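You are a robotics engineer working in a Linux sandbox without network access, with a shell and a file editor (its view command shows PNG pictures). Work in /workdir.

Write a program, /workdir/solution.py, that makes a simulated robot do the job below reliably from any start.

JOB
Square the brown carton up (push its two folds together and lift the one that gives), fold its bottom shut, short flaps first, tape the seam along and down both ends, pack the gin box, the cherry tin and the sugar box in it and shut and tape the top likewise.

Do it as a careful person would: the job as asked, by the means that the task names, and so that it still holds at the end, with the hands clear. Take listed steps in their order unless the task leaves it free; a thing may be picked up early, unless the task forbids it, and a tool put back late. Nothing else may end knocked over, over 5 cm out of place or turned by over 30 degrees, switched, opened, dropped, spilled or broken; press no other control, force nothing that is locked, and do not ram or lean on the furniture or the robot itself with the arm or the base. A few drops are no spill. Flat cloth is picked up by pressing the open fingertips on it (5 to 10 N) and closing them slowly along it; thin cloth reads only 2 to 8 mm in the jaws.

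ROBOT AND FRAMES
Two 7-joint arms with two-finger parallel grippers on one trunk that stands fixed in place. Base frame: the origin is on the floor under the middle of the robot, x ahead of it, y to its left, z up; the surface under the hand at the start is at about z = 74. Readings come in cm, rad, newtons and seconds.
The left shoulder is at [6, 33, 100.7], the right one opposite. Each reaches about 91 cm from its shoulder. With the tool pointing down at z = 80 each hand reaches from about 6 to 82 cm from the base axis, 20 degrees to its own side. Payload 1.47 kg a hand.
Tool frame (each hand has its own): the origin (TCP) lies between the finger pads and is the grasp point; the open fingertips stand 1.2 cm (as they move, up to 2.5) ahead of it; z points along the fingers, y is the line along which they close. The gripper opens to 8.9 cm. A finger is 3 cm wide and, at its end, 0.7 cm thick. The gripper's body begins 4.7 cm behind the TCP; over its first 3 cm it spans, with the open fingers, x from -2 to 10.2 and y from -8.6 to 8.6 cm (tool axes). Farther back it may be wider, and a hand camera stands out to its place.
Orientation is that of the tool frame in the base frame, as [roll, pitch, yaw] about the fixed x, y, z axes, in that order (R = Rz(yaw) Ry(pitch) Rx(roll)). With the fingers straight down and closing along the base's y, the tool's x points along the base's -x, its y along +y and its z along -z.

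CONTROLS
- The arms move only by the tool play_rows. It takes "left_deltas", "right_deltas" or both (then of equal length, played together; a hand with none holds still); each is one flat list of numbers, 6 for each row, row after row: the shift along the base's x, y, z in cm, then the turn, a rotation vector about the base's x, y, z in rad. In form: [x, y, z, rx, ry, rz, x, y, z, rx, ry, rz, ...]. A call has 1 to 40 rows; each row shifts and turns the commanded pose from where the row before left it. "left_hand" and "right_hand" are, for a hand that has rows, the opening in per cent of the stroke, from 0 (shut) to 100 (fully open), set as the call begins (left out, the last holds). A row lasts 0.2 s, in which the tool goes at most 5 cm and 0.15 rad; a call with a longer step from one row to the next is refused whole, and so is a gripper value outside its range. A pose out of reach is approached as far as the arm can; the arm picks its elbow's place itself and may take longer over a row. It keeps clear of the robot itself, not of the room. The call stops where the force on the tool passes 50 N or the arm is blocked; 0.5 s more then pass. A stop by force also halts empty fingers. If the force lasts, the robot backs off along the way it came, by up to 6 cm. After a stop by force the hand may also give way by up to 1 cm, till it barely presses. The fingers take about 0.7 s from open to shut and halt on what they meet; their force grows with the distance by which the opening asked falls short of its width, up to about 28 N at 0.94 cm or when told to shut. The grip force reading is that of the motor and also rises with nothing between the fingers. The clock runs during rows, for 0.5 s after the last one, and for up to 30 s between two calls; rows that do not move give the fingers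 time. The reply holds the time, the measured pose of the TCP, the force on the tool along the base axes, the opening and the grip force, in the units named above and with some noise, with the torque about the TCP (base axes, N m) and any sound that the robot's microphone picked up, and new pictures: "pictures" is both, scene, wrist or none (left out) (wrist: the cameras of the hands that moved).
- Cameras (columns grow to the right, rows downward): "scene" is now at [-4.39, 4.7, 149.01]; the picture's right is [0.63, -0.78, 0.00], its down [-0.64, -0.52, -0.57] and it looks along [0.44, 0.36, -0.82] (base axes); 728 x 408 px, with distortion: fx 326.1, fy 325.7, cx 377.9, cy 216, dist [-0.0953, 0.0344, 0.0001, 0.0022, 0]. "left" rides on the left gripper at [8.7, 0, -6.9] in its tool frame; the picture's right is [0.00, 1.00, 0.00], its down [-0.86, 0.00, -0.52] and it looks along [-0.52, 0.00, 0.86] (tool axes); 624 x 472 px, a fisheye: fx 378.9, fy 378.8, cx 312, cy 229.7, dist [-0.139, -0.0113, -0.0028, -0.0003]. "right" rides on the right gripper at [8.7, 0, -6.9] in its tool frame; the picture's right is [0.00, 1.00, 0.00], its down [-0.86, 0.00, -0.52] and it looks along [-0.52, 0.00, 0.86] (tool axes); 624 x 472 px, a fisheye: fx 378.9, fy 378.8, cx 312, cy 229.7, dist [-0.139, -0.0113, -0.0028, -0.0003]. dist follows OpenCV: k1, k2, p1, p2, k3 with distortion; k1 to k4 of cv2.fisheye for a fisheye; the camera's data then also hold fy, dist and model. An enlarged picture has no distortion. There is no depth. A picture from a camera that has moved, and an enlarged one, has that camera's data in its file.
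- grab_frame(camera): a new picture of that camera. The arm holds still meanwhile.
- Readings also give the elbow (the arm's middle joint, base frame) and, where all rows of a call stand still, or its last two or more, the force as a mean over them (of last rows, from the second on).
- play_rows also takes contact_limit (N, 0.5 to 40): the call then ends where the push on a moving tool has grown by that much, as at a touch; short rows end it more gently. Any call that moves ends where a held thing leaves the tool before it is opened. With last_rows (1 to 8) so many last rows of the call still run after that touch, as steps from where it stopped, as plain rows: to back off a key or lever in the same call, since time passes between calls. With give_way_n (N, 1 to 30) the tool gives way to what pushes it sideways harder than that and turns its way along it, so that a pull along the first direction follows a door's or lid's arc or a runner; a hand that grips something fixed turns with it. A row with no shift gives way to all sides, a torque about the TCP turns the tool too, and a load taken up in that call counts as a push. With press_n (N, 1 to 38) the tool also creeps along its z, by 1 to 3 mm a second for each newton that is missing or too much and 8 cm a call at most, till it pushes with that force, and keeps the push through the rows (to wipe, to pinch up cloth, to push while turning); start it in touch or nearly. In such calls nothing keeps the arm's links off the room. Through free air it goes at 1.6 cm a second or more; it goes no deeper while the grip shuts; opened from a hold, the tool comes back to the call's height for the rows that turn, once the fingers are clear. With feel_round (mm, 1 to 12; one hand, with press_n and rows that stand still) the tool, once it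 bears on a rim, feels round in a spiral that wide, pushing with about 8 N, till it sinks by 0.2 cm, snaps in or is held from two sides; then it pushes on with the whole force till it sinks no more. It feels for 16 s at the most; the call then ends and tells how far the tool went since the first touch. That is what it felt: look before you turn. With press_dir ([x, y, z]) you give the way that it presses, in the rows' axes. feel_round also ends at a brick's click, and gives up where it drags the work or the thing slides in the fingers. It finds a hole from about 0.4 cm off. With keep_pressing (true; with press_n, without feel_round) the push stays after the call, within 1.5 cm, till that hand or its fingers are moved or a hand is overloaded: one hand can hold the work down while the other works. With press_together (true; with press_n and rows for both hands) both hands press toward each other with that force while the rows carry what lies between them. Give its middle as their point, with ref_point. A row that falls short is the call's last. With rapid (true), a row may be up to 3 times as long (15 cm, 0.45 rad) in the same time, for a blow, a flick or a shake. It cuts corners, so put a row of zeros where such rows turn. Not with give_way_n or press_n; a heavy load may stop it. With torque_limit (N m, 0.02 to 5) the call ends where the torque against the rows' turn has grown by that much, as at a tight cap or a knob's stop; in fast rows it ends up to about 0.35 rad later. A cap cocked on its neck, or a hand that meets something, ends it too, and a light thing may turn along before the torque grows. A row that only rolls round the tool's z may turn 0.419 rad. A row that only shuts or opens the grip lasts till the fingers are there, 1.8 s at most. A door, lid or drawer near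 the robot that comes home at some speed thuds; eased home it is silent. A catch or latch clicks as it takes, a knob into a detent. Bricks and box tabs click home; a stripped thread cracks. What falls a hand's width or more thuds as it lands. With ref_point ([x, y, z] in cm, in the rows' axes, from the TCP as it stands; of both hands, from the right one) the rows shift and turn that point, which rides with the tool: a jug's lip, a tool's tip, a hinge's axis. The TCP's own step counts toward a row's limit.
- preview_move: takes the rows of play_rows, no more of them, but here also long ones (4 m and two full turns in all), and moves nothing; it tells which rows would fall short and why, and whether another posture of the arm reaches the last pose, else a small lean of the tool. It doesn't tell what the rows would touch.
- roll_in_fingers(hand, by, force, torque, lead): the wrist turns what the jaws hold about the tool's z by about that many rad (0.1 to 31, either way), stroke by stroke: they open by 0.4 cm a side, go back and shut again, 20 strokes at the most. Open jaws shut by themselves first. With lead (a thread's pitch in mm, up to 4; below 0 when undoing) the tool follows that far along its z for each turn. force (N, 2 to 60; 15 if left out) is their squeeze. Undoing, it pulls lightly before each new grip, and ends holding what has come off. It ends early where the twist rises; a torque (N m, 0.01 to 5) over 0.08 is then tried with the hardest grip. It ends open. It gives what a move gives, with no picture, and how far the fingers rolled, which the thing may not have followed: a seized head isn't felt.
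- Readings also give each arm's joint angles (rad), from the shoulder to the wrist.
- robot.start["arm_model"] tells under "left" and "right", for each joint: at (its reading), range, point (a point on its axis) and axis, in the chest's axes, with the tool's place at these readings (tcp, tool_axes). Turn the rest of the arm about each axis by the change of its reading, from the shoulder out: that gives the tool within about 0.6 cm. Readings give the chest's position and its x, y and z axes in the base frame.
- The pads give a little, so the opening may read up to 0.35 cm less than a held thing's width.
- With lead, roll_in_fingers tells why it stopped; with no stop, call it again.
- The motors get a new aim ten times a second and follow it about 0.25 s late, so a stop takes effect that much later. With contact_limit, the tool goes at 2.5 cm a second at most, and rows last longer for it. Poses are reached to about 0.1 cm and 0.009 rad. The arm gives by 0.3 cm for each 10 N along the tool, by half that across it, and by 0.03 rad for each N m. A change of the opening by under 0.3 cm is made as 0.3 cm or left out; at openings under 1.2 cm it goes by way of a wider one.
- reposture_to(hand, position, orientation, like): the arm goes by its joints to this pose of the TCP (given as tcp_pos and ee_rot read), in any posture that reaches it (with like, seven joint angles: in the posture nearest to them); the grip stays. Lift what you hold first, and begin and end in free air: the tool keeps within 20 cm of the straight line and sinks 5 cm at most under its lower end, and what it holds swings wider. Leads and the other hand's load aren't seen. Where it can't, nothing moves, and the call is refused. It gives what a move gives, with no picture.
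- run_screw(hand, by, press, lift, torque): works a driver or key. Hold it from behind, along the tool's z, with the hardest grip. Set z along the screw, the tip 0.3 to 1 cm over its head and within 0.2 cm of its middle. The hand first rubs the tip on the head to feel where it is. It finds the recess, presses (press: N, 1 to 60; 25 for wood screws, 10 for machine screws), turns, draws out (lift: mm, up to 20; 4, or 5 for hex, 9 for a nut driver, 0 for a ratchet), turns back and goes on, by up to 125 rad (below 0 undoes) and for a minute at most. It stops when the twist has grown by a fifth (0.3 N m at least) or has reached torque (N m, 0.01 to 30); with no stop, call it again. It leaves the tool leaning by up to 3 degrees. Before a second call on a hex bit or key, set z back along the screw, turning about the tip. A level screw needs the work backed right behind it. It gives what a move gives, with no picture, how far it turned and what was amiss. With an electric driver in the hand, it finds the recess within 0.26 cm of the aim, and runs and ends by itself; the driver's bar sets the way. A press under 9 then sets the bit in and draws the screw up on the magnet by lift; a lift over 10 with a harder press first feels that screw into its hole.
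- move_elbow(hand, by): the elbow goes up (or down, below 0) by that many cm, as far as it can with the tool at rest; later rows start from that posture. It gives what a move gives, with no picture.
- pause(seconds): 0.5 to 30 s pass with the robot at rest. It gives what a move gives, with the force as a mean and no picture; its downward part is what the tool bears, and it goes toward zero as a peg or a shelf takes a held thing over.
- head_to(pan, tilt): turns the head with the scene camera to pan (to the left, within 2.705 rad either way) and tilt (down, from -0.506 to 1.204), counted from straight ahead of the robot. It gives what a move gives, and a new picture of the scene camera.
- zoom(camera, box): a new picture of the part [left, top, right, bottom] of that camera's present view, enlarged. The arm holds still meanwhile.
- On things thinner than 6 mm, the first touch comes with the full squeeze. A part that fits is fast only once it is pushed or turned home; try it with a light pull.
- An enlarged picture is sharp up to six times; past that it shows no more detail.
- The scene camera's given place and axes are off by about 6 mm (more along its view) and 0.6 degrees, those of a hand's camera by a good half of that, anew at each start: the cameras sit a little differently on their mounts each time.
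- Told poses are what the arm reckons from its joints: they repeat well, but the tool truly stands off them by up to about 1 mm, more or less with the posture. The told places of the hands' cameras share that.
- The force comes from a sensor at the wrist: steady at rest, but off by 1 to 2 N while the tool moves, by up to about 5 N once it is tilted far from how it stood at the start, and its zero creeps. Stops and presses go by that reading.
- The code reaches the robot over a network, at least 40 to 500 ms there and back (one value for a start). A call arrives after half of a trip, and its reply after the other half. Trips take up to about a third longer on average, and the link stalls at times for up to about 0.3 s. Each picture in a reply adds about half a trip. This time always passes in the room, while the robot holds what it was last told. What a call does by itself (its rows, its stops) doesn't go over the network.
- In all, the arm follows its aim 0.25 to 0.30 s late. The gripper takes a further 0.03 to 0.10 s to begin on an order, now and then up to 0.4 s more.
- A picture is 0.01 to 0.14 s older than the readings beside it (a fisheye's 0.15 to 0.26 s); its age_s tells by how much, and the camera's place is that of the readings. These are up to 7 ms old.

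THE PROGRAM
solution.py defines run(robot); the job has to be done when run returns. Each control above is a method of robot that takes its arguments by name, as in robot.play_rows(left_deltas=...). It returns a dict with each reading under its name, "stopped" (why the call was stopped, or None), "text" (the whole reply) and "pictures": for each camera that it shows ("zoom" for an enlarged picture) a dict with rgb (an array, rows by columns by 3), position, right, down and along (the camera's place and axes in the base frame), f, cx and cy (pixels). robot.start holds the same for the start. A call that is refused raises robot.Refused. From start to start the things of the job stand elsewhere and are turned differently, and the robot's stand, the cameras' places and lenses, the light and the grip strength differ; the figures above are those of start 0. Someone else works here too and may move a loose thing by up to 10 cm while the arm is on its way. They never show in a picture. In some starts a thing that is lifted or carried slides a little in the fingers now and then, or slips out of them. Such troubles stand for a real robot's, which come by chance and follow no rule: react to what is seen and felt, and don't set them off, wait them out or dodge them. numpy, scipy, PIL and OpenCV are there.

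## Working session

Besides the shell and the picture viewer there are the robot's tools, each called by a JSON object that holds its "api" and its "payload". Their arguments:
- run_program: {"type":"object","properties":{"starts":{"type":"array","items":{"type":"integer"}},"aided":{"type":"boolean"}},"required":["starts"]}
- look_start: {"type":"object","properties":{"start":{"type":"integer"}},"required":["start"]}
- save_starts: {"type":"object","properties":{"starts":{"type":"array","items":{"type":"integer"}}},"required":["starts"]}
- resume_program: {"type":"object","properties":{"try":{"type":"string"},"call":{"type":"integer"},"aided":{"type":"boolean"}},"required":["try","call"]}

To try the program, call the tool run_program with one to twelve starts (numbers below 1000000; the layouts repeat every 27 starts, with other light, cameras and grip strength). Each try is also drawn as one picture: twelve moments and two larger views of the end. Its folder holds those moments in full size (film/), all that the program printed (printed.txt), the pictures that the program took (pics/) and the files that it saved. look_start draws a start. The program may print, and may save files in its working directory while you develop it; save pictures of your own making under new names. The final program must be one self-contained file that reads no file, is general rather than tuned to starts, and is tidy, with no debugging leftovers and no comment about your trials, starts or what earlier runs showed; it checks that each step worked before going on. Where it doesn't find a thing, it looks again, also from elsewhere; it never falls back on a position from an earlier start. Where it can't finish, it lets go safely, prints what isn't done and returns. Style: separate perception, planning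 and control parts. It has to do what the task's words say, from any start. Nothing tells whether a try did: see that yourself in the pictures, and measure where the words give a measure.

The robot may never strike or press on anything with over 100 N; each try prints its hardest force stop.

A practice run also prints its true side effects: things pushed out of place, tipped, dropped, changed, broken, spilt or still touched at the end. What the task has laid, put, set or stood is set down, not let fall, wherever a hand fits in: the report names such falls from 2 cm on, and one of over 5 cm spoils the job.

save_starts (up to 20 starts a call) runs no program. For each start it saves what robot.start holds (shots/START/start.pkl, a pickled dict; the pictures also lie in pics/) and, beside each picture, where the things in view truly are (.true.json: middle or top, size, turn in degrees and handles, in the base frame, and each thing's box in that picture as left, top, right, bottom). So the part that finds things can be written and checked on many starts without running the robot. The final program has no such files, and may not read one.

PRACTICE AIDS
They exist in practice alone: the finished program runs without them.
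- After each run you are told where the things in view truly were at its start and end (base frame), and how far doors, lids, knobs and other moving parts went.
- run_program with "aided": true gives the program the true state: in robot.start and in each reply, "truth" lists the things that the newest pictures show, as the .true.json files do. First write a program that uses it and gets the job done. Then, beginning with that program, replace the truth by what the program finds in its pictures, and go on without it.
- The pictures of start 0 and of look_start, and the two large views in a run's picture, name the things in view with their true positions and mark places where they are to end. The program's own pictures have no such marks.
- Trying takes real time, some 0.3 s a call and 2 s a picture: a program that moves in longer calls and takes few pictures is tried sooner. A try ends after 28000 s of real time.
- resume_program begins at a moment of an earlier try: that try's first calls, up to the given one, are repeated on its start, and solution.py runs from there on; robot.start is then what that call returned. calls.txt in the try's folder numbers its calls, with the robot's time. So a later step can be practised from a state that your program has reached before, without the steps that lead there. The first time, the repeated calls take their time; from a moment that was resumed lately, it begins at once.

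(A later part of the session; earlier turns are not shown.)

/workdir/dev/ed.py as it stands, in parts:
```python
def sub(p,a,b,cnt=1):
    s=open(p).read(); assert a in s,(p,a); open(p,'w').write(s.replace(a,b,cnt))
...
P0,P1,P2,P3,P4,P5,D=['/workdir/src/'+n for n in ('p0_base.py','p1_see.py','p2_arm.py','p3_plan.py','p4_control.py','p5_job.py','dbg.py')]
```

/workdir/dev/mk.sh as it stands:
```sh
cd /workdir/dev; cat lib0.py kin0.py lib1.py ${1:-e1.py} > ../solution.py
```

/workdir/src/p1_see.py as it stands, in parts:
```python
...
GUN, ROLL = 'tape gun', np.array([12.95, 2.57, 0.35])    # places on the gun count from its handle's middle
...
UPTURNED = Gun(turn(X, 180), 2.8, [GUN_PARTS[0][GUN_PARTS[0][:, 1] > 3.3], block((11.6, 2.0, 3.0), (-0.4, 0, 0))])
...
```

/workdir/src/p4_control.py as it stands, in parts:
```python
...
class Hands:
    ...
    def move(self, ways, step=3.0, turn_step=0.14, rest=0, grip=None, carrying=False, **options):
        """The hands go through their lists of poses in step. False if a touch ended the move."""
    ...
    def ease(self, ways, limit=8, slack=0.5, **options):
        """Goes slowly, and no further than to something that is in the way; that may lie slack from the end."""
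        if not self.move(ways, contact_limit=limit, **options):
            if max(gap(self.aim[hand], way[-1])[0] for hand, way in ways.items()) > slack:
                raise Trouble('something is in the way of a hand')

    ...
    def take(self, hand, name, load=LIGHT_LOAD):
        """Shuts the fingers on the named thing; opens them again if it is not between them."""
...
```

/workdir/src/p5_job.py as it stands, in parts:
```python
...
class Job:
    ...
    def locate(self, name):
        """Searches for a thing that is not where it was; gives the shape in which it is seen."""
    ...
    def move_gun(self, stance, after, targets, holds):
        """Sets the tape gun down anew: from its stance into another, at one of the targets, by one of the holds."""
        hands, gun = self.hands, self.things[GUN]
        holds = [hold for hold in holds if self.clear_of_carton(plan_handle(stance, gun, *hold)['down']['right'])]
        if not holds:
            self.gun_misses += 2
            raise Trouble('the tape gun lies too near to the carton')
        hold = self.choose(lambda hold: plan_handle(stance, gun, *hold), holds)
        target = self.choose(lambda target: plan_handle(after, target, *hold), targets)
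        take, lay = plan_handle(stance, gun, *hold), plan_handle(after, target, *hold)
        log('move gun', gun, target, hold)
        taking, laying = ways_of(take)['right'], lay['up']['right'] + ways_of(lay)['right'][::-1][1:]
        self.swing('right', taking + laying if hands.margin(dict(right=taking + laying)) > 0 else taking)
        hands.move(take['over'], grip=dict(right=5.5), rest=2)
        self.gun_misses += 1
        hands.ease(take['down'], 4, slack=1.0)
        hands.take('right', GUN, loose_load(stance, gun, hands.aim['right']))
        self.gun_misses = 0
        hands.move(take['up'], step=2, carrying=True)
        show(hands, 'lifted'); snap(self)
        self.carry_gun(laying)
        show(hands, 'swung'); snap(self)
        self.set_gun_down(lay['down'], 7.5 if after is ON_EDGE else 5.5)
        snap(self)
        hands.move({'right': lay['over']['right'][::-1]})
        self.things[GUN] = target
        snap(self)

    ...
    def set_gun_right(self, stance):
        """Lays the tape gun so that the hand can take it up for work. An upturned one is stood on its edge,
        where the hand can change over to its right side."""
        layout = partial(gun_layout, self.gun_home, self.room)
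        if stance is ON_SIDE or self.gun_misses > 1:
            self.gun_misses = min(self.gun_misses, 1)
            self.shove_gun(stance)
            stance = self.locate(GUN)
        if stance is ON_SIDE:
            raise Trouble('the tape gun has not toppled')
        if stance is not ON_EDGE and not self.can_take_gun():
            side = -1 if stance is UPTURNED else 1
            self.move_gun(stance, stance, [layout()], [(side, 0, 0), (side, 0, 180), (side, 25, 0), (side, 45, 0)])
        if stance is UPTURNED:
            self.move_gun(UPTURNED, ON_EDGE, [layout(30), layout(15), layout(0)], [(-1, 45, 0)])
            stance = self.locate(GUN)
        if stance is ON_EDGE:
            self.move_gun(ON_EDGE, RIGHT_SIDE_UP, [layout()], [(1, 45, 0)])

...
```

```bash
cd /workdir; cat src/p3_plan.py
```

```text
# ================================================================ planning: poses of the hands
# A plan is a dict of stages, in their order; a stage gives each hand that moves in it a list of poses.

STROKE = 8.9
SIDES = {'left': 1, 'right': -1}
PARK = {'left': (np.array([23.0, 32.0, 116.0]), frame(-Z, heading(-15))),
        'right': (np.array([23.0, -33.0, 116.0]), frame(-Z, heading(15)))}
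STOPS = {hand: [PARK[hand], shifted(PARK[hand], X * 14 - Y * 14 * side), shifted(PARK[hand], X * 24 - Y * 8 * side)]
         for hand, side in SIDES.items()}


def ways_of(plan):
    return {hand: [pose for stage in plan.values() for pose in stage.get(hand, ())]
            for hand in HANDS if any(hand in stage for stage in plan.values())}


def both(pose, values):
    """A stage in which each hand goes through pose(hand, value)."""
    return {hand: [pose(hand, value) for value in values] for hand in HANDS}


def ahead(width):
    """How far the fingertips stand ahead of the TCP."""
    return np.sqrt(30.25 - (width / 2 - 0.87) ** 2) - 3


def hand_points(pose, width):
    """Corners of the fingers, knuckles, body and camera."""
    knuckle = [np.interp(width, (0, 3.5, 6.3, 8.9), v) for v in ((5.1, 6.7, 7.8, 8.6), (-4, -4.7, -5.6, -6.8))]
    parts = [block((4.6, 10.2, 0), (0, 0, -4.7)), block((7.4, 8.4, 0), (0, 0, -15.5)),
             block((2.3, 3.4, 3.7), (-4.65, 0, -10.15)), block((3.3, 3.6, 3.2), (8.95, 0, -8.1))]
    for side in (1, -1):
        parts += [block((breadth, 1.3, 3), (0, side * (width / 2 + 0.65), ahead(width) - 2.4)) for breadth in (1, 3)]
        parts += [block((3, 0.6, 0), (0, side * (width / 2 + 0.3), ahead(width))),
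                  block((1.4, 0, 0), (0, side * knuckle[0], knuckle[1]))]
    return pose[0] + np.vstack(parts) @ pose[1].T


def pointing(spot, hand, lean, pitch):
    """Where the fingers point: down, pitched forward, with the hand leaning out to its own side."""
    return (spot.along * sin(pitch) - Z * cos(pitch)) * cos(lean) - spot.across * SIDES[hand] * sin(lean)


def outward(spot, hand, lean, pitch):
    return frame(pointing(spot, hand, lean, pitch), spot.across * SIDES[hand])


def touch(point, tool, width=0.0, x=0.0, y=0.0):
    """The pose that has the fingertips' place (x, y) at the point."""
    return point - tool @ (x, y, ahead(width)), tool


def stand(point, tool, width=0.0, y=0.0):
    """The pose that has the fingertips' lower edge at the point's height."""
    return touch(point + Z * 1.5 * abs(tool[2, 0]), tool, width, y=y)


def raised(pose, rise, top):
    """The pose raised by up to rise, toward having the fingers at the height top, and drawn in if it is far out."""
    by = np.clip(top - hand_points(pose, 4)[:, 2].min(), 0, rise)
    return shifted(pose, (Z - X * np.interp(pose[0][0], (48, 58), (0, 0.4))) * by)


@dataclass
class Swing:
    """A move by the joints, from the start pose to the end pose in the posture; margin is the room that it leaves."""
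    margin: float
    start: tuple
    end: tuple
    posture: np.ndarray


def plan_swing(arm, pose, now, way, room, obstacles):
    """A swing to the start of the way: straight there if that is clear of the obstacles, else higher up."""
    top, options = TABLE + max(bulk.top for bulk in obstacles) + 6, []
    for rise in (0, 8, 16):
        start, end = raised(pose, rise, top), raised(way[0], rise, top)
        on_rise, q = arm.follow(now[None], [pose, start], room)
        on_way, on_swing, posture = arm.best_posture([end] + way, room, q[0], obstacles)
        lost = max(0.0, min(arm.margin(now[None], room)[0], 1) - on_rise[0]) if rise else 0.0
        options.append(Swing(min(on_way + 1, on_swing - lost), start, end, posture))
        if options[-1].margin > min(2.0, on_way):
            break
    return max(options, key=lambda swing: swing.margin)


def plan_route(arm, pose, now, way, room, obstacles, stops):
    """One swing to the start of the way or, if that leaves more room, two by way of one of the stops."""
    route = [plan_swing(arm, pose, now, way, room, obstacles)]
    for stop in stops:
        least = min(swing.margin for swing in route)
        if least > 1:
            break
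        out = plan_swing(arm, pose, now, [stop], room, obstacles)
        back = plan_swing(arm, stop, out.posture, way, room, obstacles)
        if min(out.margin, back.margin) > least + 0.7:
            route = [out, back]
    return route


def lifted(pose, top):
    """The pose raised till the fingers are at the height top: straight up, unless it is near the end of its reach."""
    rise = max(0.0, top - hand_points(pose, 4)[:, 2].min())
    return shifted(pose, (Z - X * np.interp(pose[0][0], (68, 76), (0, 0.7))) * rise)


def relieved(pose, force):
    """The pose moved a little away from what pushes on it from the side."""
    push = at_height(force, 0)
    return shifted(pose, unit(push) * 2 if np.linalg.norm(push) > 5 else 0)


def look_pose(points, room, bearing_of_camera, obstacles):
    x, y, _ = np.mean(points, 0)
    height = max(29, 10 + max(bulk.top for bulk in obstacles))
    return np.array([np.clip(x, 35, 55), min(y, room.left - 16), TABLE + height]), frame(-Z, heading(bearing_of_camera))


def plan_slide(spot, target, pitch):
    """Both hands press on the flat carton and slide it to the target."""
    def pose(hand, at, height):
        return stand(at.world((-2, 14 * SIDES[hand], height)), frame(pointing(at, hand, 8, pitch), at.along))
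    return dict(over=both(lambda hand, _: pose(hand, spot, 14), [0]),
                near=both(lambda hand, _: pose(hand, spot, 5), [0]),
                down=both(lambda hand, _: pose(hand, spot, 1.4), [0]),
                slide=both(lambda hand, share: pose(hand, spot.toward(target, share), 1.0), (0.25, 0.5, 0.75, 1)),
                up=both(lambda hand, _: pose(hand, target, 14), [0]))


def plan_square(shape, spot, pitch, sink=0.0):
    """The hands push the folds together and the right one lifts its fold. It then bears down on that fold, by sink,
    so that the carton cannot slide, and bends the walls on to their stop, from where they spring back to square."""
    first = shape.angle

    def left(angle, inward, height=0.0):
        lean = max(10, angle - 54)
        tool = frame(pointing(spot, 'left', lean, 0), spot.along)
        fold = spot.world((0, FOLD - pushed(first, angle) - inward, 0.05 + 1.2 * sin(lean) + height))
        return touch(fold, tool, y=0.6)

    def right(angle, inward, height=0.0):
        lean, radius = np.interp(angle, (50, 80), (1, -12)), WALL - sink
        tool = frame(pointing(spot, 'right', lean, 0), spot.along) @ turn(Y, pitch * min(angle / 100, 1))
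        hinge = WALL - FOLD - pushed(first, angle)
        fold = spot.world((0, hinge - radius * cos(angle) + inward, 0.7 + radius * sin(angle) + height))
        return touch(fold + tool[:, 2] * 0.85, tool, y=-0.6)

    def open_by(height):
        return dict(left=[left(first, -1.2, height + 14 * sin(first) * (height > 5))],
                    right=[right(first, -1.2, height)])

    def squeeze(angles):
        return dict(left=[left(a, squeezed(a)) for a in angles],
                    right=[right(a, squeezed(a), min(40 - a, 0) / 100) for a in angles])

    return dict(over=open_by(13), near=open_by(4.5), down=open_by(0), push=squeeze([first]),
                lift=squeeze([a for a in (6, 12, 20, 30, 40, 50, 60, 70) if a > first] + [80]),
                leave=dict(left=[left(80, -2, 1), left(80, -5, 16)]),
                bend=dict(right=[right(a, 0, -0.4) for a in (85, 90, 100, 110, 120, 128, 136)]),
                back=dict(right=[right(a, -1, 1.2 + sink) for a in (125, 112, 100, 90)] + [right(80, -4, 7 + sink)]))


def squeezed(angle):
    """How far each hand aims past its fold."""
    return np.interp(angle, (12, 30, 40, 50, 80), (1.6, 0.8, 0.8, 0.65, 0.15))


def pushed(first, angle):
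    """How far the left hand pushes the carton toward the right one while the walls rise from first to the angle."""
    return 11 * (cos(first) - cos(min(angle, 80)))


def squared_spot(shape, spot):
    return Spot(*spot.world((0, FOLD + 1 - pushed(shape.angle, 80) - 12, 0))[:2], spot.yaw)


def plan_tip(shape, spot, target, pitch, angle):
    """Both hands clamp the carton from the sides, tip it forward by the angle and set it down at the target."""
    def pose(hand, share, gap_to_wall, lift=0.0):
        at = spot.toward(target, share)
        points = (shape.points - Z * shape.height) @ turn(Y, angle * share).T
        point = at.world((0, SIDES[hand] * (shape.half[1] + SKIN + gap_to_wall), lift - points[:, 2].min()))
        return touch(point, outward(at, hand, 24, pitch - angle * share), CLAMP, x=-1.5)
    return dict(over=both(lambda hand, _: pose(hand, 0, 4, 12), [0]),
                down=both(lambda hand, _: pose(hand, 0, 1.5), [0]),
                clamp=both(lambda hand, _: pose(hand, 0, -0.6), [0]),
                turn=both(lambda hand, share: pose(hand, share, -0.6, 1.5 if angle else 0.3), np.linspace(0, 1, 10)),
                lower=both(lambda hand, _: pose(hand, 1, -0.6, 0.05), [0]),
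                release=both(lambda hand, _: pose(hand, 1, 1.0, 0.05), [0]),
                up=both(lambda hand, _: pose(hand, 1, 5, 7), [0]))


CLAMP = 5.0


def on_flap(shape, spot, hand, angle, radius, lift):
    """A point of the flap on the hand's side, with the flap bent inward by the angle; lift is out of its outer face."""
    out = spot.across * SIDES[hand]
    hinge = shape.middle(spot) + out * shape.half[1] + Z * (SHORT_HINGE if shape.half[1] == LONG else LONG_HINGE)
    return hinge + (Z * cos(angle) - out * sin(angle)) * radius + (Z * sin(angle) + out * cos(angle)) * lift


def flap_stages(pose, angles, back):
    """The hands bend their flaps through the angles, let them spring back along their arc and leave."""
    return dict(over=both(lambda hand, a: shifted(pose(hand, a), Z * 5), angles[:1]), down=both(pose, angles[:1]),
                bend=both(pose, angles[1:]), back=both(pose, back),
                up=both(lambda hand, a: shifted(pose(hand, a), Z * 6), back[-1:]))


def plan_short_flaps(shape, spot, pitch, deepest):
    def pose(hand, angle):
        point = on_flap(shape, spot, hand, angle, 6, 0.2) - spot.along * pitch / 10
        return touch(point, outward(spot, hand, 8.5, pitch), x=-1.1)
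    return flap_stages(pose, (-25, 0, 20, 40, 60, 75, 90, deepest - 10, deepest), (deepest - 12, 85, 65))


def plan_long_flaps(shape, spot, pitch):
    def pose(hand, angle):
        tool = outward(spot, hand, 28, pitch)
        if angle < 62:
            return touch(on_flap(shape, spot, hand, angle, 7, SKIN), tool, x=-1.45)
        return touch(on_flap(shape, spot, hand, angle, 4.1, SKIN), tool, x=1.45)
    return flap_stages(pose, (-18, 0, 15, 30, 45, 61.9, 75, 90, 98), (80, 61.9, 45, 30))


def plan_pin(shape, spot):
    """The open left hand spans the gap between the short flaps and holds both down."""
    def stage(*heights):
        return dict(left=[touch(shape.middle(spot) + spot.across * 3.5 + Z * (SHORT_HINGE + height),
                                outward(spot, 'left', 12, 0), STROKE, x=1.45) for height in heights])
    return dict(over=stage(12), near=stage(3), down=stage(-0.6), up=stage(12))


def plan_long_flap(shape, spot, hand, pitch, sink=0.0):
    """One hand takes a long flap round by its edge. It bears down on it, by sink, so that the carton cannot slide."""
    def pose(angle, height=0.0):
        tool = outward(spot, hand, np.interp(angle, (0, 62), (10, 28)), pitch)
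        radius, place = (FLAP, 0) if angle < 62 else (6.5, 1.45)
        point = on_flap(shape, spot, hand, angle, radius, SKIN) - spot.along * 7
        return touch(point + Z * (height - sink * np.interp(angle, (15, 60), (1, 0))), tool, x=place)
    return dict(over={hand: [pose(0, 4)]}, down={hand: [pose(0, 0.2)]},
                bend={hand: [pose(angle) for angle in (10, 20, 30, 40, 50, 60, 75, 91)]},
                back={hand: [pose(75), pose(60, 0.3), pose(45, 0.8)]}, up={hand: [pose(45, 6)]})


def plan_turn(shape, spot, target, pitch):
    """The right hand pinches the flap that is to end on the right and turns the carton to the target."""
    def pose(share, lift):
        at = spot.toward(target, share)
        tool = frame(pointing(at, 'right', 0, pitch), at.along)
        return touch(on_flap(shape, at, 'right', 0, FLAP - 2.4, 0) + Z * lift, tool)
    return dict(over=dict(right=[pose(0, 6)]), down=dict(right=[pose(0, 0)]),
                turn=dict(right=[pose(share, 0.5) for share in np.linspace(0, 1, 9)] + [pose(1, 0)]),
                up=dict(right=[pose(1, 6)]))


def plan_hold(shape, spot, pitch):
    """The left hand holds both long flaps down at the near end; later, the carton beside the seam."""
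    def seam(height, width):
        tool = frame(pointing(spot, 'left', 0, pitch), spot.along)
        return stand(spot.world((-9.7, 0, shape.top + height)), tool, width)

    def side(height):
        tool = frame(pointing(spot, 'left', 27, pitch / 2), spot.along)
        return stand(spot.world((-1, 6.2, shape.top + height)), tool, y=-0.6)
    return dict(over=dict(left=[seam(9, 6)]), down=dict(left=[seam(5.5, 6), seam(2, 6)]), shut=dict(left=[seam(0, 4)]),
                lift=dict(left=[seam(3, 4)]), aside=dict(left=[side(3), side(0.6)]), up=dict(left=[side(8)]))


GRASP, GRASP_AXES = np.array([4.4, 0, -0.2]), frame((1, 0, -1), (1, 0, 1))    # the hand, from the gun's handle
GUN_LOAD = Load([((centre - GRASP) @ GRASP_AXES, radius)
                 for centre, radius in (((13, 2.6, 0), 5.5), ((22, -2.5, 0), 3.5))], Z @ GRASP_AXES)
ROLLER, ROLLER_RADIUS = np.array([23.6, -3.3, -0.25]), 1.1    # once the gun has settled in the fingers


def gun_axes(spot, lean):
    """The gun nose down over the seam, with its handle leaning toward the robot."""
    nose = spot.along * sin(lean) - Z * cos(lean)
    return np.column_stack([nose, np.cross(nose, spot.across), -spot.across])


def gun_give(axes):
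    """How far the roller gives way (cm) for each newton on it."""
    return axes @ np.diag([0.03, 0.22, 0.22]) @ axes.T


def gun_pose(roller, axes):
    """The hand's pose that has the roller at its place; a leaning gun sags under its own weight."""
    sag = -0.7 * axes[2, 1] * axes[:, 1]
    return roller - sag + axes @ (GRASP - ROLLER), axes @ GRASP_AXES


@dataclass
class Mark:
    """A place on the roller's way: the card's point and normal, the gun's axes and how hard it presses."""
    point: np.ndarray
    normal: np.ndarray
    axes: np.ndarray
    force: float

    def hovering(self, off, by=np.zeros(3)):
        return gun_pose(self.point + self.normal * (ROLLER_RADIUS + off) + by, self.axes)

    def pressing(self, error):
        return self.hovering(0, error - gun_give(self.axes) @ self.normal * self.force)


def seam_track(shape, spot):
    """The roller's way up the far wall, along the seam and down the near wall, where the gun tilts to cut."""
    end = LONG + SKIN
    tail = 4.8    # the roller has to stop short of the wall's middle

    def mark(along, depth, slope, lean, force):
        return Mark(spot.world((along, 0, shape.top - depth)), spot.along * cos(slope) + Z * sin(slope),
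                    gun_axes(spot, lean), force)
    return dict(far_wall=[mark(end, depth, 0, 7, force) for depth, force in ((tail, 5.5), (3, 5.1), (0.9, 4.7))],
                far_edge=[mark(end - 0.15, 0.3, 30, 8, 4.7), mark(end - 0.25, 0.15, 60, 10, 5)],
                start=[mark(end - 0.6, 0, 90, 12, 6), mark(9.5, 0, 90, 12, 8), mark(6.5, 0, 90, 12, 8)],
                seam=[mark(3, 0, 90, 20, 6), mark(-2, 0, 90, 32, 5.5), mark(-7, 0, 90, 44, 5.5),
                      mark(1 - end, 0, 90, 50, 5.5)],
                near_edge=[mark(0.6 - end, 0, 105, 50, 5), mark(-0.15 - end, 0.6, 110, 50, 4.5),
                           mark(-0.1 - end, 0.75, 135, 50, 4.5), mark(-0.6 - end, 0.4, 180, 50, 0),
                           mark(-0.3 - end, 1.2, 180, 50, 0)],
                near_wall=[mark(-end, depth, 180, 50, 5) for depth in (1.2, 2.4, 3.7, tail)],
                cut=[mark(-end, tail - 0.2, 180, lean, 3.2) for lean in (45, 42, 39, 36, 33)]
                + [mark(-end, 4.4, 180, lean, 4.3) for lean in (42, 37, 32, 28)])


def plan_gun(gun, room):
    """The right hand takes the tape gun up, coming down well behind its roll; or lays it down."""
    def stage(*heights, behind=0.0):
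        axes = np.column_stack([gun.along, gun.across, Z]) @ GRASP_AXES
        return dict(right=[(gun.world(GRASP + (-behind, 0, 2.9 + height)), axes) for height in heights])
    high = shifted(stage(22)['right'][0], X * min(0, room.back - 20 - gun.world(GRASP)[0]))
    return dict(over=dict(right=[high] + stage(10)['right']), near=stage(6, behind=0.9),
                behind=stage(1.2, behind=0.9), down=stage(0.7), up=dict(right=stage(3, 10)['right'] + [high]))


def gun_layout(home, room, yaw=0):
    """A place near the tape gun's own that leaves the hand room behind it."""
    return Spot(min(home.x + 4, 58, room.back - 29), home.y + 1 - 12 * sin(yaw), yaw)


def plan_handle(stance, gun, side, pitch, camera):
    """The right hand takes hold of the tape gun close behind its head, or lets go of it: from its right side (1)
    or its wrong side (-1), pitched toward its nose, with the camera turned from the nose by so many degrees."""
    axes = turn(Z, gun.yaw) @ stance.axes @ np.diag([1, side, side])
    pose = (gun.world(Z * stance.height) + axes @ (np.interp(pitch, (0, 25), (3, 4)), 0, 0.2),
            axes @ turn(Y, -pitch) @ frame(-Z, heading(camera)))
    stages = dict(over=[shifted(backed(pose, 10), Z * 8), backed(pose, 10)], down=[pose],
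                  up=[(at_height(pose[0], TABLE + 29), pose[1])])
    return {name: dict(right=way) for name, way in stages.items()}


def plan_shove(gun, way, lean, pitch):
    """The right hand presses on the tape gun's head, however high that is, and slides it along the way."""
    tool = frame(pointing(Spot(0, 0, 0), 'right', lean, pitch), -Y)

    def pose(share, height):
        return stand(gun.world((ROLL[0], 0, height)) + way * share, tool)
    stages = dict(over=[shifted(pose(0, 22), X * min(0, 55 - gun.x))], near=[pose(0, 14)], down=[pose(0, 4)],
                  slide=[pose(share, 5.5) for share in (0.2, 0.4, 0.6, 0.8, 1)])
    return {name: dict(right=poses) for name, poses in stages.items()}


def shove_way(stance, gun, home):
    """A way toward the free side of the tape gun's own place; one that topples it, if it stands on its side."""
    way = home.world((ROLL[0], 4, 0)) - gun.world((ROLL[0], 0, 0))
    if stance is ON_SIDE:
        return gun.across * np.copysign(9, way @ gun.across)
    return unit(way) * np.clip(np.linalg.norm(way), 4, 9)


def loose_load(stance, gun, pose):
    """The tape gun in the hand that has taken hold of it at the pose."""
    centres = [gun.world(Z * stance.height + stance.axes[:, 0] * along) for along in (13, 21)]
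    return Load([((centre - pose[0]) @ pose[1], radius) for centre, radius in zip(centres, (7, 5))], -Z)


def plan_tape(shape, spot):
    """The right hand carries the tape gun over the carton, from beside it and back to there."""
    track = seam_track(shape, spot)
    first, last, aside = track['far_wall'][0], track['cut'][2], spot.across * -15
    beside = first.point - first.normal * 3 + aside + Z * 12
    main_marks = track['start'][0], *track['seam'][::3], track['near_wall'][-1], last
    stages = dict(slanted=[gun_pose(beside, track['near_wall'][0].axes)], upright=[gun_pose(beside, first.axes)],
                  above=[first.hovering(2, Z * 8)], enter=[first.hovering(1.5, Z * 4), first.hovering(1.0)],
                  tape=[mark.hovering(0) for mark in main_marks],
                  leave=[last.hovering(2.5), last.hovering(2.5, Z * 11), last.hovering(-10, aside + Z * 12)])
    return {name: dict(right=way) for name, way in stages.items()}


def hand_at_gun(gun):
    return Bulk(Spot(*gun.world((-3, 0, 0))[:2], gun.yaw), (12, 6.5), 30)


def tape_targets(room, things):
    """Places for taping, the likeliest first: far from the robot the seam has to point at the right shoulder's side."""
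    obstacles = bulks(things) + [hand_at_gun(things[GUN])]
    x = max(room.front + 11.5, min(50, room.back - 20))
    y, yaw = np.interp(x, (42, 54, 62), (10, 4, -4)), (51 - x) * 1.2
    targets = [Spot(x, y + dy, yaw + swing) for dy in (0, -3, 3, -6, 6, 9, 12) for swing in (0, -8, 8)]
    return [t for t in targets if clearance(t.world(footprint(LONG, SHORT)), obstacles) > 3] or targets


def footprint(along, across):
    return np.array([(x, y, 0.5) for x in np.linspace(-along, along, 14) for y in np.linspace(-across, across, 21)])


def flat_target(spot, room, obstacles):
    """Where the flat carton has to lie for the hands to have room at its folds."""
    rim = footprint(13.1, FOLD)
    origin = Spot(0, 0, 0)
    down = plan_square(FLAT, origin, 0)['down']
    hands = origin.local(np.vstack([hand_points(down['left'][0], 0), hand_points(down['right'][0], 0)]))
    room_now = min(clearance(spot.world(rim), obstacles), 1.0)
    best_x = max(room.front + 8, min(48, room.back - 18))

    def worth(target):
        way = min(clearance(spot.toward(target, share).world(rim), obstacles) for share in (0.25, 0.5, 0.75, 1))
        return (min(clearance(target.world(hands), obstacles), 2) + 5 * min(way - room_now, 0)
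                - 0.1 * max(abs(target.x - best_x) - 3, 0) - 0.03 * max(abs(target.yaw) - 8, 0)
                - 0.01 * target.distance(spot) - 0.2 * (target is not spot))

    return max([spot] + [Spot(x, spot.y + dy, spot.yaw * share) for x in np.linspace(spot.x, best_x, 4)
                         for dy in range(-8, 9) for share in (1, 0.6, 0.3, 0)], key=worth)


# How each good is held: how far off its middle, and how far the hand leans toward its camera.
HOLDS = {'gin box': (-1.4, 0), 'cherry tin': (0, 22), 'sugar box': (1.5, 0)}
# Their places on the carton's floor (along, across, bearing of the camera), in the order of packing.
# The hand fits between the carton's walls only aslant, which sets this pattern.
SLOTS = {'gin box': (-0.9, 0.7, 228), 'cherry tin': (-7.75, 2.25, -36), 'sugar box': (6.6, -2.6, 135)}
MIRRORS = (-1, 1), (-1, -1), (1, 1), (1, -1)    # the ways round in which it can lie
# The openings that each thing may read in the fingers (a good also on its side), and how far down it may reach.
GRIPS = {GUN: (1.9, 2.5), **{name: (height - 0.5, width + 0.5) for name, (_, width, height) in GOODS.items()}}
REACHES = {None: 3, GUN: 20, **dict.fromkeys(GOODS, 5)}
FLOOR, CARRY = 0.72, 23.5    # heights over the table: the carton's floor, and the foot of a good on its way in


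def hold_pose(name, spot, height=0.0):
    """The left hand round a good, with its camera toward the spot's x."""
    offset, lean = HOLDS[name]
    tool = frame(-Z * cos(lean) - spot.along * sin(lean), spot.along)
    return touch(spot.world((offset, 0, 1.6 + sin(lean) + height)) + tool[:, 2] * 0.7, tool, GOODS[name][1])


def grasps(name, spot, obstacles, needed):
    """The ways round in which the open hand has the needed room at a good, the handiest first."""
    length, width, _ = GOODS[name]
    yaws = range(-150, 180, 20) if length == width else (spot.yaw, spot.yaw + 180)
    spots = [Spot(spot.x, spot.y, wrap(yaw)) for yaw in sorted(yaws, key=lambda yaw: abs(wrap(yaw + 60)))]
    return [s for s in spots if clearance(hand_points(hold_pose(name, s), width + 1.5), obstacles) > needed]


def plan_pick(name, grasp):
    high = hold_pose(name, Spot(min(grasp.x, 60), grasp.y - 2, grasp.yaw), CARRY)
    return dict(over=dict(left=[high, hold_pose(name, grasp, 9)]), near=dict(left=[hold_pose(name, grasp, 4.2)]),
                down=dict(left=[hold_pose(name, grasp)]), up=dict(left=[hold_pose(name, grasp, 9), high]))


def slot(name, spot, mirror):
    along, across, camera = SLOTS[name]
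    flip = np.array([*mirror, 0])
    return Spot(*spot.world(flip * (along, across, 0))[:2], spot.yaw + bearing(flip * heading(camera)))


def plan_place(name, spot, mirror):
    """A good goes in a little nearer to the middle than its place, and moves over just above the other goods."""
    place = slot(name, spot, mirror)
    entry = Spot(*(place.foot - spot.along * 0.12 * spot.local(place.foot)[0])[:2], place.yaw)

    def stage(*stops):
        return dict(left=[hold_pose(name, at, height) for at, height in stops])
    return dict(over=stage((entry, CARRY)), near=stage((entry, 19.5)),
                down=stage((entry, 7), (place, 5.2), (place, FLOOR - 0.1)), up=stage((place, CARRY)))


def plan_drag(name, spot, target, lean, pitch):
    """The left hand, with its slim side toward the window, presses on a good and slides it to the target."""
    tool = frame(pointing(Spot(0, 0, 0), 'right', lean, pitch), -Y)
    corner = -np.sign(tool[2, :2]) * (1.45, 0.5)

    def pose(share, height):
        return touch(spot.toward(target, share).foot + Z * (GOODS[name][2] + height), tool, x=corner[0], y=corner[1])
    shares = np.linspace(0, 1, 2 + int(spot.distance(target) / 6))[1:]
    return dict(over=dict(left=[shifted(pose(0, 20), X * min(0, 64 - spot.x) - Y * 3), backed(pose(0, 3), 6)]),
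                near=dict(left=[pose(0, 3)]), down=dict(left=[pose(0, 0.4)]),
                slide=dict(left=[pose(share, 0) for share in shares]), up=dict(left=[pose(1, 8), pose(1, 20)]))


def drag_targets(name, spot, room, obstacles):
    """The places in easy reach to which a good can slide in a straight line, the nearest first."""
    length, width, _ = GOODS[name]
    rim = drum(width / 2, 0, Z) if length == width else footprint(length / 2, width / 2)
    needed = min(clearance(spot.world(rim), obstacles) - 0.1, 0.8)
    targets = [Spot(x, y, spot.yaw)
               for x in np.arange(room.front + 6, 75, 2.0) for y in room.left - np.arange(10, 30, 2.0)]
    for target in sorted(targets, key=spot.distance):
        way = np.vstack([spot.toward(target, share).world(rim) for share in np.linspace(0.1, 1, 10)])
        if spot.distance(target) > 3 and clearance(way, obstacles) > needed:
            hand = hand_points(plan_drag(name, spot, target, 14, 16)['slide']['left'][-1], 0)
            if clearance(hand, obstacles) > 0.5:
                yield target


def clear_target(x, y, half, obstacles):
    """The place nearest to (x, y), along y, where the carton leaves the hands room beside it."""
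    targets = [Spot(x, y + dy, 0) for dy in (0, 3, -3, 6, -6, 9, -9)]
    return max(targets, key=lambda target: min(clearance(target.world(footprint(*half)), obstacles), 5))


def folding_target(room, obstacles):
    return clear_target(max(room.front + 9, 46), room.left - 46, (SHORT, LONG), obstacles)


def packing_target(room, obstacles):
    return clear_target(max(room.front + 10, min(46, room.back - 21)), room.left - 42, (LONG, SHORT), obstacles)
```

```bash
cd /workdir; cat > /tmp/e1.py <<'EOF'
exec(open('/workdir/dev/ed.py').read())
sub(P5,"""        hands.move(take['over'], grip=dict(right=5.5), rest=2)
""","""        hands.ease(take['over'], 5, grip=dict(right=5.5), rest=2)
""")
sub(P5,"""[(side, 0, 0), (side, 0, 180), (side, 25, 0), (side, 45, 0)])
        if stance is UPTURNED:""","""[(side, 0, 0), (side, 0, 180), (side, 25, 0), (side, 45, 0)])
            stance = self.locate(GUN)
        if stance is UPTURNED:""")
EOF
python3 /tmp/e1.py; cat dev/ed.py; cat src/dbg.py; cat src/mk.sh; ls runs | tail -12; ls runs/071_*26*/ runs/071_*26*/pics | head -60
```

```text
def sub(p,a,b,cnt=1):
    s=open(p).read(); assert a in s,(p,a); open(p,'w').write(s.replace(a,b,cnt))
def cut(p,a,b,new):
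    s=open(p).read(); i=s.index(a); j=s.index(b,i) if b else len(s); open(p,'w').write(s[:i]+new+s[j:])
P0,P1,P2,P3,P4,P5,D=['/workdir/src/'+n for n in ('p0_base.py','p1_see.py','p2_arm.py','p3_plan.py','p4_control.py','p5_job.py','dbg.py')]
import pickle, base64, time, traceback, sys, builtins
_LOG=[None]
def print(*a,file=None):
    if _LOG[0] is None: _LOG[0]=open('log.txt','w',buffering=1)
    builtins.print(*a,file=_LOG[0])
    s=' '.join(map(str,a))
    if s.startswith(('Begin','FAILED','END','TRUE','MOVED','SOUND','While','The ')): builtins.print(s[:200])
np.set_printoptions(precision=2,suppress=True,linewidth=200)
def _f(x):
    if isinstance(x,(float,np.floating)): return round(float(x),2)
    if isinstance(x,Spot): return '(%.1f %.1f %.1f)'%(x.x,x.y,x.yaw)
    return x
def log(*a): print(*[_f(x) for x in a])
def show(h,tag=''):
    L=h.reply
    print(tag,'t',L['time_s'],*[f"| {k[0]} {L[k+'_tcp_pos']} F{L[k+'_wrist_force']} w{L[k+'_gripper_width']}" for k in HANDS])
def _T(r): return {t['name']:t for t in r.get('truth',[])}
def _tl(T):
    s=' '.join(f"{n[13:].replace(' flap','').replace('bottom','B').replace('top','T').replace(' ','').replace('wall','W').replace('front','f').replace('back','b').replace('left','l').replace('right','r')}={t['now']:.0f}" for n,t in sorted(T.items()) if 'now' in t and abs(t['now'])>1.5)
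    c=T.get('brown carton'); return s+' | '+str(c and (c['centre'],c['yaw'],c['tilt']))
def truth(h,tag='',cam='scene',quiet=False):
    if not AIDED[0]: return {}
    T=_T(h.robot.grab_frame(camera=cam))
    if not quiet: print('  #',tag,_tl(T))
    return T
def check(job,m):
    spot=m.spot if m else job.spot
    T=_T(job.eyes.robot.last); o=''
    W=[T.get('brown carton'+n) for n in ('',' back wall',' left wall',' right wall')]
    for a,b in ((0,1),(2,3)):
        if W[a] and W[b] and isinstance(job.shape,Carton):
            c=(np.array(W[a]['centre'])+W[b]['centre'])/2; o='err %.2f %.2f z%.1f yaw %.1f'%(spot.x-c[0],spot.y-c[1],c[2],wrap(spot.yaw-bearing(np.array(W[a]['centre'])-W[b]['centre']),90))
    if isinstance(job.shape,Sleeve) and W[0]:
        y=W[0]['yaw']; c=np.array(W[0]['centre'])+heading(y)*8.1; o='err %.2f %.2f yaw %.1f'%(spot.x-c[0],spot.y-c[1],wrap(spot.yaw-y,90))
    log('carton',job.spot,'->',spot,m and 'q%.2f h%.2f k%.2f'%(m.quality,m.hidden,m.kept),o)
def check_all(job):
    T=_T(job.eyes.robot.last); log('room',job.room.front,job.room.left,job.room.leaflet,'fix',*job.eyes.fix.values())
    for n,p in job.things.items():
        t=T.get('red '+n if n==GUN else n)
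        if t: b=t['handles'][0] if n==GUN else t['centre']; log(' ',n,p,'err',p.x-b[0],p.y-b[1],wrap(p.yaw-t['yaw'],SHAPES[n].period))
    check(job,None)
def goods(job):
    T=_T(job.eyes.robot.last)
    for n in GOODS:
        if n in T: log('  ',n,job.spot.local(np.array(T[n]['centre'])),wrap(T[n]['yaw']-job.spot.yaw,180),T[n]['tilt'])
def slip(h):
    if not AIDED[0]: return
    t=_T(h.robot.grab_frame(camera='right')).get('red tape gun')
    if not t: print('  slip: no gun'); return
    p,R=h.pose('right'); F=R@GRASP_AXES.T
    c=F.T@(np.array(t['centre'])-p)+GRASP; g=F.T@(np.array(t['handles'][0])-p)+GRASP; d=c-g
    print('  slip h',g,'about v %.1f about w %.1f'%(np.degrees(np.arctan2(d[2],d[0])),np.degrees(np.arctan2(d[1],d[0]))-10.4))
def swung(hand,margin,q,n):
    if margin<1 or n>1: log('swing',hand,margin,q,n)
def rolled(r,mark):
    h=r.hands; o=[l for l in h.reply['text'].split('\n') if 'heard' in l]
    log('  roll',mark.point,round(float(np.degrees(np.arcsin(mark.axes[2,1])))),'F',r.force(mark.axes),'err',r.error,*o)
def in_hand(job,name):
    if not AIDED[0]: return
    h=job.hands; t=_T(h.robot.grab_frame(camera='left')).get(name)
    if t:
        p,R=h.pose('left'); p0,R0=hold_pose(name,Spot(0,0,0)); d=R0@R.T@(np.array(t['centre'])-p)+p0-Z*(TABLE+GOODS[name][2]/2)
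        log('  in hand',d,'yaw',wrap(t['yaw']-bearing(R[:,0]),180),'tilt',t['tilt'])
def snap(job):
    t=_T(job.eyes.robot.grab_frame(camera='scene')).get('red tape gun'); print('  gun',t and (t['centre'],t['yaw'],t['tilt'],t['handles']))
def troubled(job):
    print(traceback.format_exc(limit=-2)); show(job.hands,'TROUBLE'); truth(job.hands,'TROUBLE')
AIDED=[False]; FRESH=0
class Proxy:
    def __init__(s,robot,n): s.r=robot; s.n=n; s.start=s.last=robot.start; s.Refused=robot.Refused; AIDED[0]='truth' in robot.start; s.seen={}; s.job=None; s.quiet=set()
    def __getattr__(s,k):
        f=getattr(s.r,k)
        def g(**kw):
            s.n+=1; s.last=r=f(**kw)
            if k=='preview_move':
                if 'every row is in' not in r['text']: print('preview',r['text'][:500])
                return r
            for l in r['text'].split('\n'):
                if 'leant' in l: print('SOUND',s.n,l,r.get('left_joint angles'),r.get('right_joint angles'))
                if 'heard' in l and not set(l[6:].replace(',',' ').split())<={'rip','snap'}: print('SOUND',s.n,l)
            if k in('play_rows','reposture_to') and s.job.things:
                for hd in HANDS:
                    q=np.array([r[hd+'_joint angles']]); G=s.job.hands.arms[hd].balls(q); c=np.concatenate([g[0] for g in G],1); rr=np.concatenate([g[1] for g in G])
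                    for nm,b in zip(('leaf','win'),fixtures(s.job.room)):
                        d=(b.distance(c)-rr)[0]+.5
                        if d.min()<0.7: print('  close',s.n,hd,nm,'ball',d.argmin(),round(d.min(),1),q[0])
            for n,t in _T(r).items():
                if n in GOODS or n=='red tape gun':
                    if sys._getframe(4).f_code.co_name=='drag' or sys._getframe(5).f_code.co_name=='drag': s.quiet.add(n)
                    c=np.array(t['centre']); m=n.replace('red ','')
                    if n in s.seen and np.linalg.norm(c-s.seen[n])>1 and m not in s.job.hands.held.values() and m not in s.job.packed and m not in s.quiet: print('TRUE MOVE',s.n,n,s.seen[n],c,t['yaw'],t['tilt'])
                    s.seen[n]=c; s.quiet.discard(m)
            s.quiet|=set(s.job.hands.held.values())
            return r
        return g
def run(robot):
    robot=Proxy(robot,0); job=robot.job=Job(robot); first=0; notes=[]
    if CK:
        ck=pickle.loads(base64.b64decode(CK)); robot.n=ck['n']; first=ck['k']+1
        mk=lambda v: Spot(*v)
        st=lambda m:[s for s in (LYING,CROSSWISE,LENGTHWISE,ON_END) if np.allclose(s,m)][0]
        job.things={n:mk(v) for n,v in ck['things'].items()}; job.spot=mk(ck['spot']); job.shape=FLAT if ck['shape'] is None else Carton(st(ck['shape'][0]),*ck['shape'][1:])
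        r=ck['room']; job.hands.room=Room(r[0],r[1],mk(r[2])); job.hands.aim=ck['aim']; job.eyes.edges=r[:2]; job.eyes.fix=ck['fix']; job.eyes.wide=dict(ck['wide'],rgb=np.zeros(ck['wide']['rgb'],np.uint8))
        if FRESH: job.hands.aim={h:job.hands.pose(h) for h in HANDS}; robot.n=FRESH
        for k,v in ck['more'].items(): setattr(job,k,v)
        job.gun_home=mk(ck['home']) if 'home' in ck else job.things[GUN]
        if ck['k'] in (6,18): job.hands.note('right',GUN,GUN_LOAD)
    steps=[s for _,part in job.parts() for s in part]; T0=time.time()
    for k in range(first,len(steps)):
        step=steps[k]; name=getattr(step,'__name__',None) or step.func.__name__+' '+step.args[0]; t0=time.time(); print('==',k,name,'call',robot.n,'t',job.hands.reply['time_s'])
        try: job.achieve(step)
        except Exception:
            print(traceback.format_exc(limit=-3)); truth(job.hands,'FAILED'); print('FAILED in',k,name); job.let_go(); break
        t=lambda p:(p.x,p.y,p.yaw)
        pickle.dump(dict(n=robot.n,k=k,things={n:t(p) for n,p in job.things.items()},spot=t(job.spot),shape=None if job.shape is FLAT else (job.shape.stance,job.shape.flaps,job.shape.other_flaps),
            room=(job.room.front,job.room.left,t(job.room.leaflet)),aim=job.hands.aim,fix=job.eyes.fix,wide={**{a:b for a,b in job.eyes.wide.items() if a!='rgb'},'rgb':job.eyes.wide['rgb'].shape},
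            home=t(job.gun_home),more=dict(packed=job.packed,mirror=job.mirror)),open(f'ck{k}.pkl','wb'))
        if k==LAST: break
    if 'EXP' in globals():
        try: EXP(job)
        except Exception: print(traceback.format_exc(limit=-3)); print('FAILED exp')
    print('END after',k,name,'call',robot.n,'real %.0f'%(time.time()-T0))
# usage: mk.sh [LAST [RUNDIR CK]]
cd /workdir/src; cat p0_base.py p1*.py p2*.py p3*.py p4*.py p5*.py dbg.py > ../solution.py
python3 - "$@" >> ../solution.py <<'PY'
import sys,base64,pickle
a=sys.argv[1:]; print('LAST =',a[0] if a else 99)
if len(a)>1:
    b=open(f'/workdir/runs/{a[1]}/ck{a[2]}.pkl','rb').read(); print('CK =',repr(base64.b64encode(b).decode())); print('resume at call',pickle.loads(b)['n'],file=sys.stderr)
else: print('CK = None')
PY
python3 -m py_compile ../solution.py
070_start59
070_start60
070_start61
070_start62
071_start0
071_start12
071_start14
071_start25
071_start26
071_start4
071_start5
071_start7
runs/071_start26/:
calls.txt
ck0.pkl
ck1.pkl
ck2.pkl
ck3.pkl
ck4.pkl
ck5.pkl
film
film.png
log.txt
pics
printed.txt
solution.py

runs/071_start26/pics:
000_left.json
000_left.png
000_right.json
000_right.png
000_scene.json
000_scene.png
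004_scene.json
004_scene.png
005_scene.json
005_scene.png
006_zoom.json
006_zoom.png
010_left.json
010_left.png
014_left.json
014_left.png
019_right.json
019_right.png
023_right.json
023_right.png
026_scene.json
026_scene.png
027_zoom.json
027_zoom.png
028_scene.json
028_scene.png
029_zoom.json
029_zoom.png
033_zoom.json
033_zoom.png
050_zoom.json
050_zoom.png
051_zoom.json
051_zoom.png
055_zoom.json
055_zoom.png
062_scene.json
062_scene.png
066_scene.json
066_scene.png
068_scene.json
068_scene.png
070_scene.json
070_scene.png
```

```bash
cd /workdir; sh src/mk.sh; python3 src/final.py /tmp/final_check.py
```

```text
2246 lines; long: []
```

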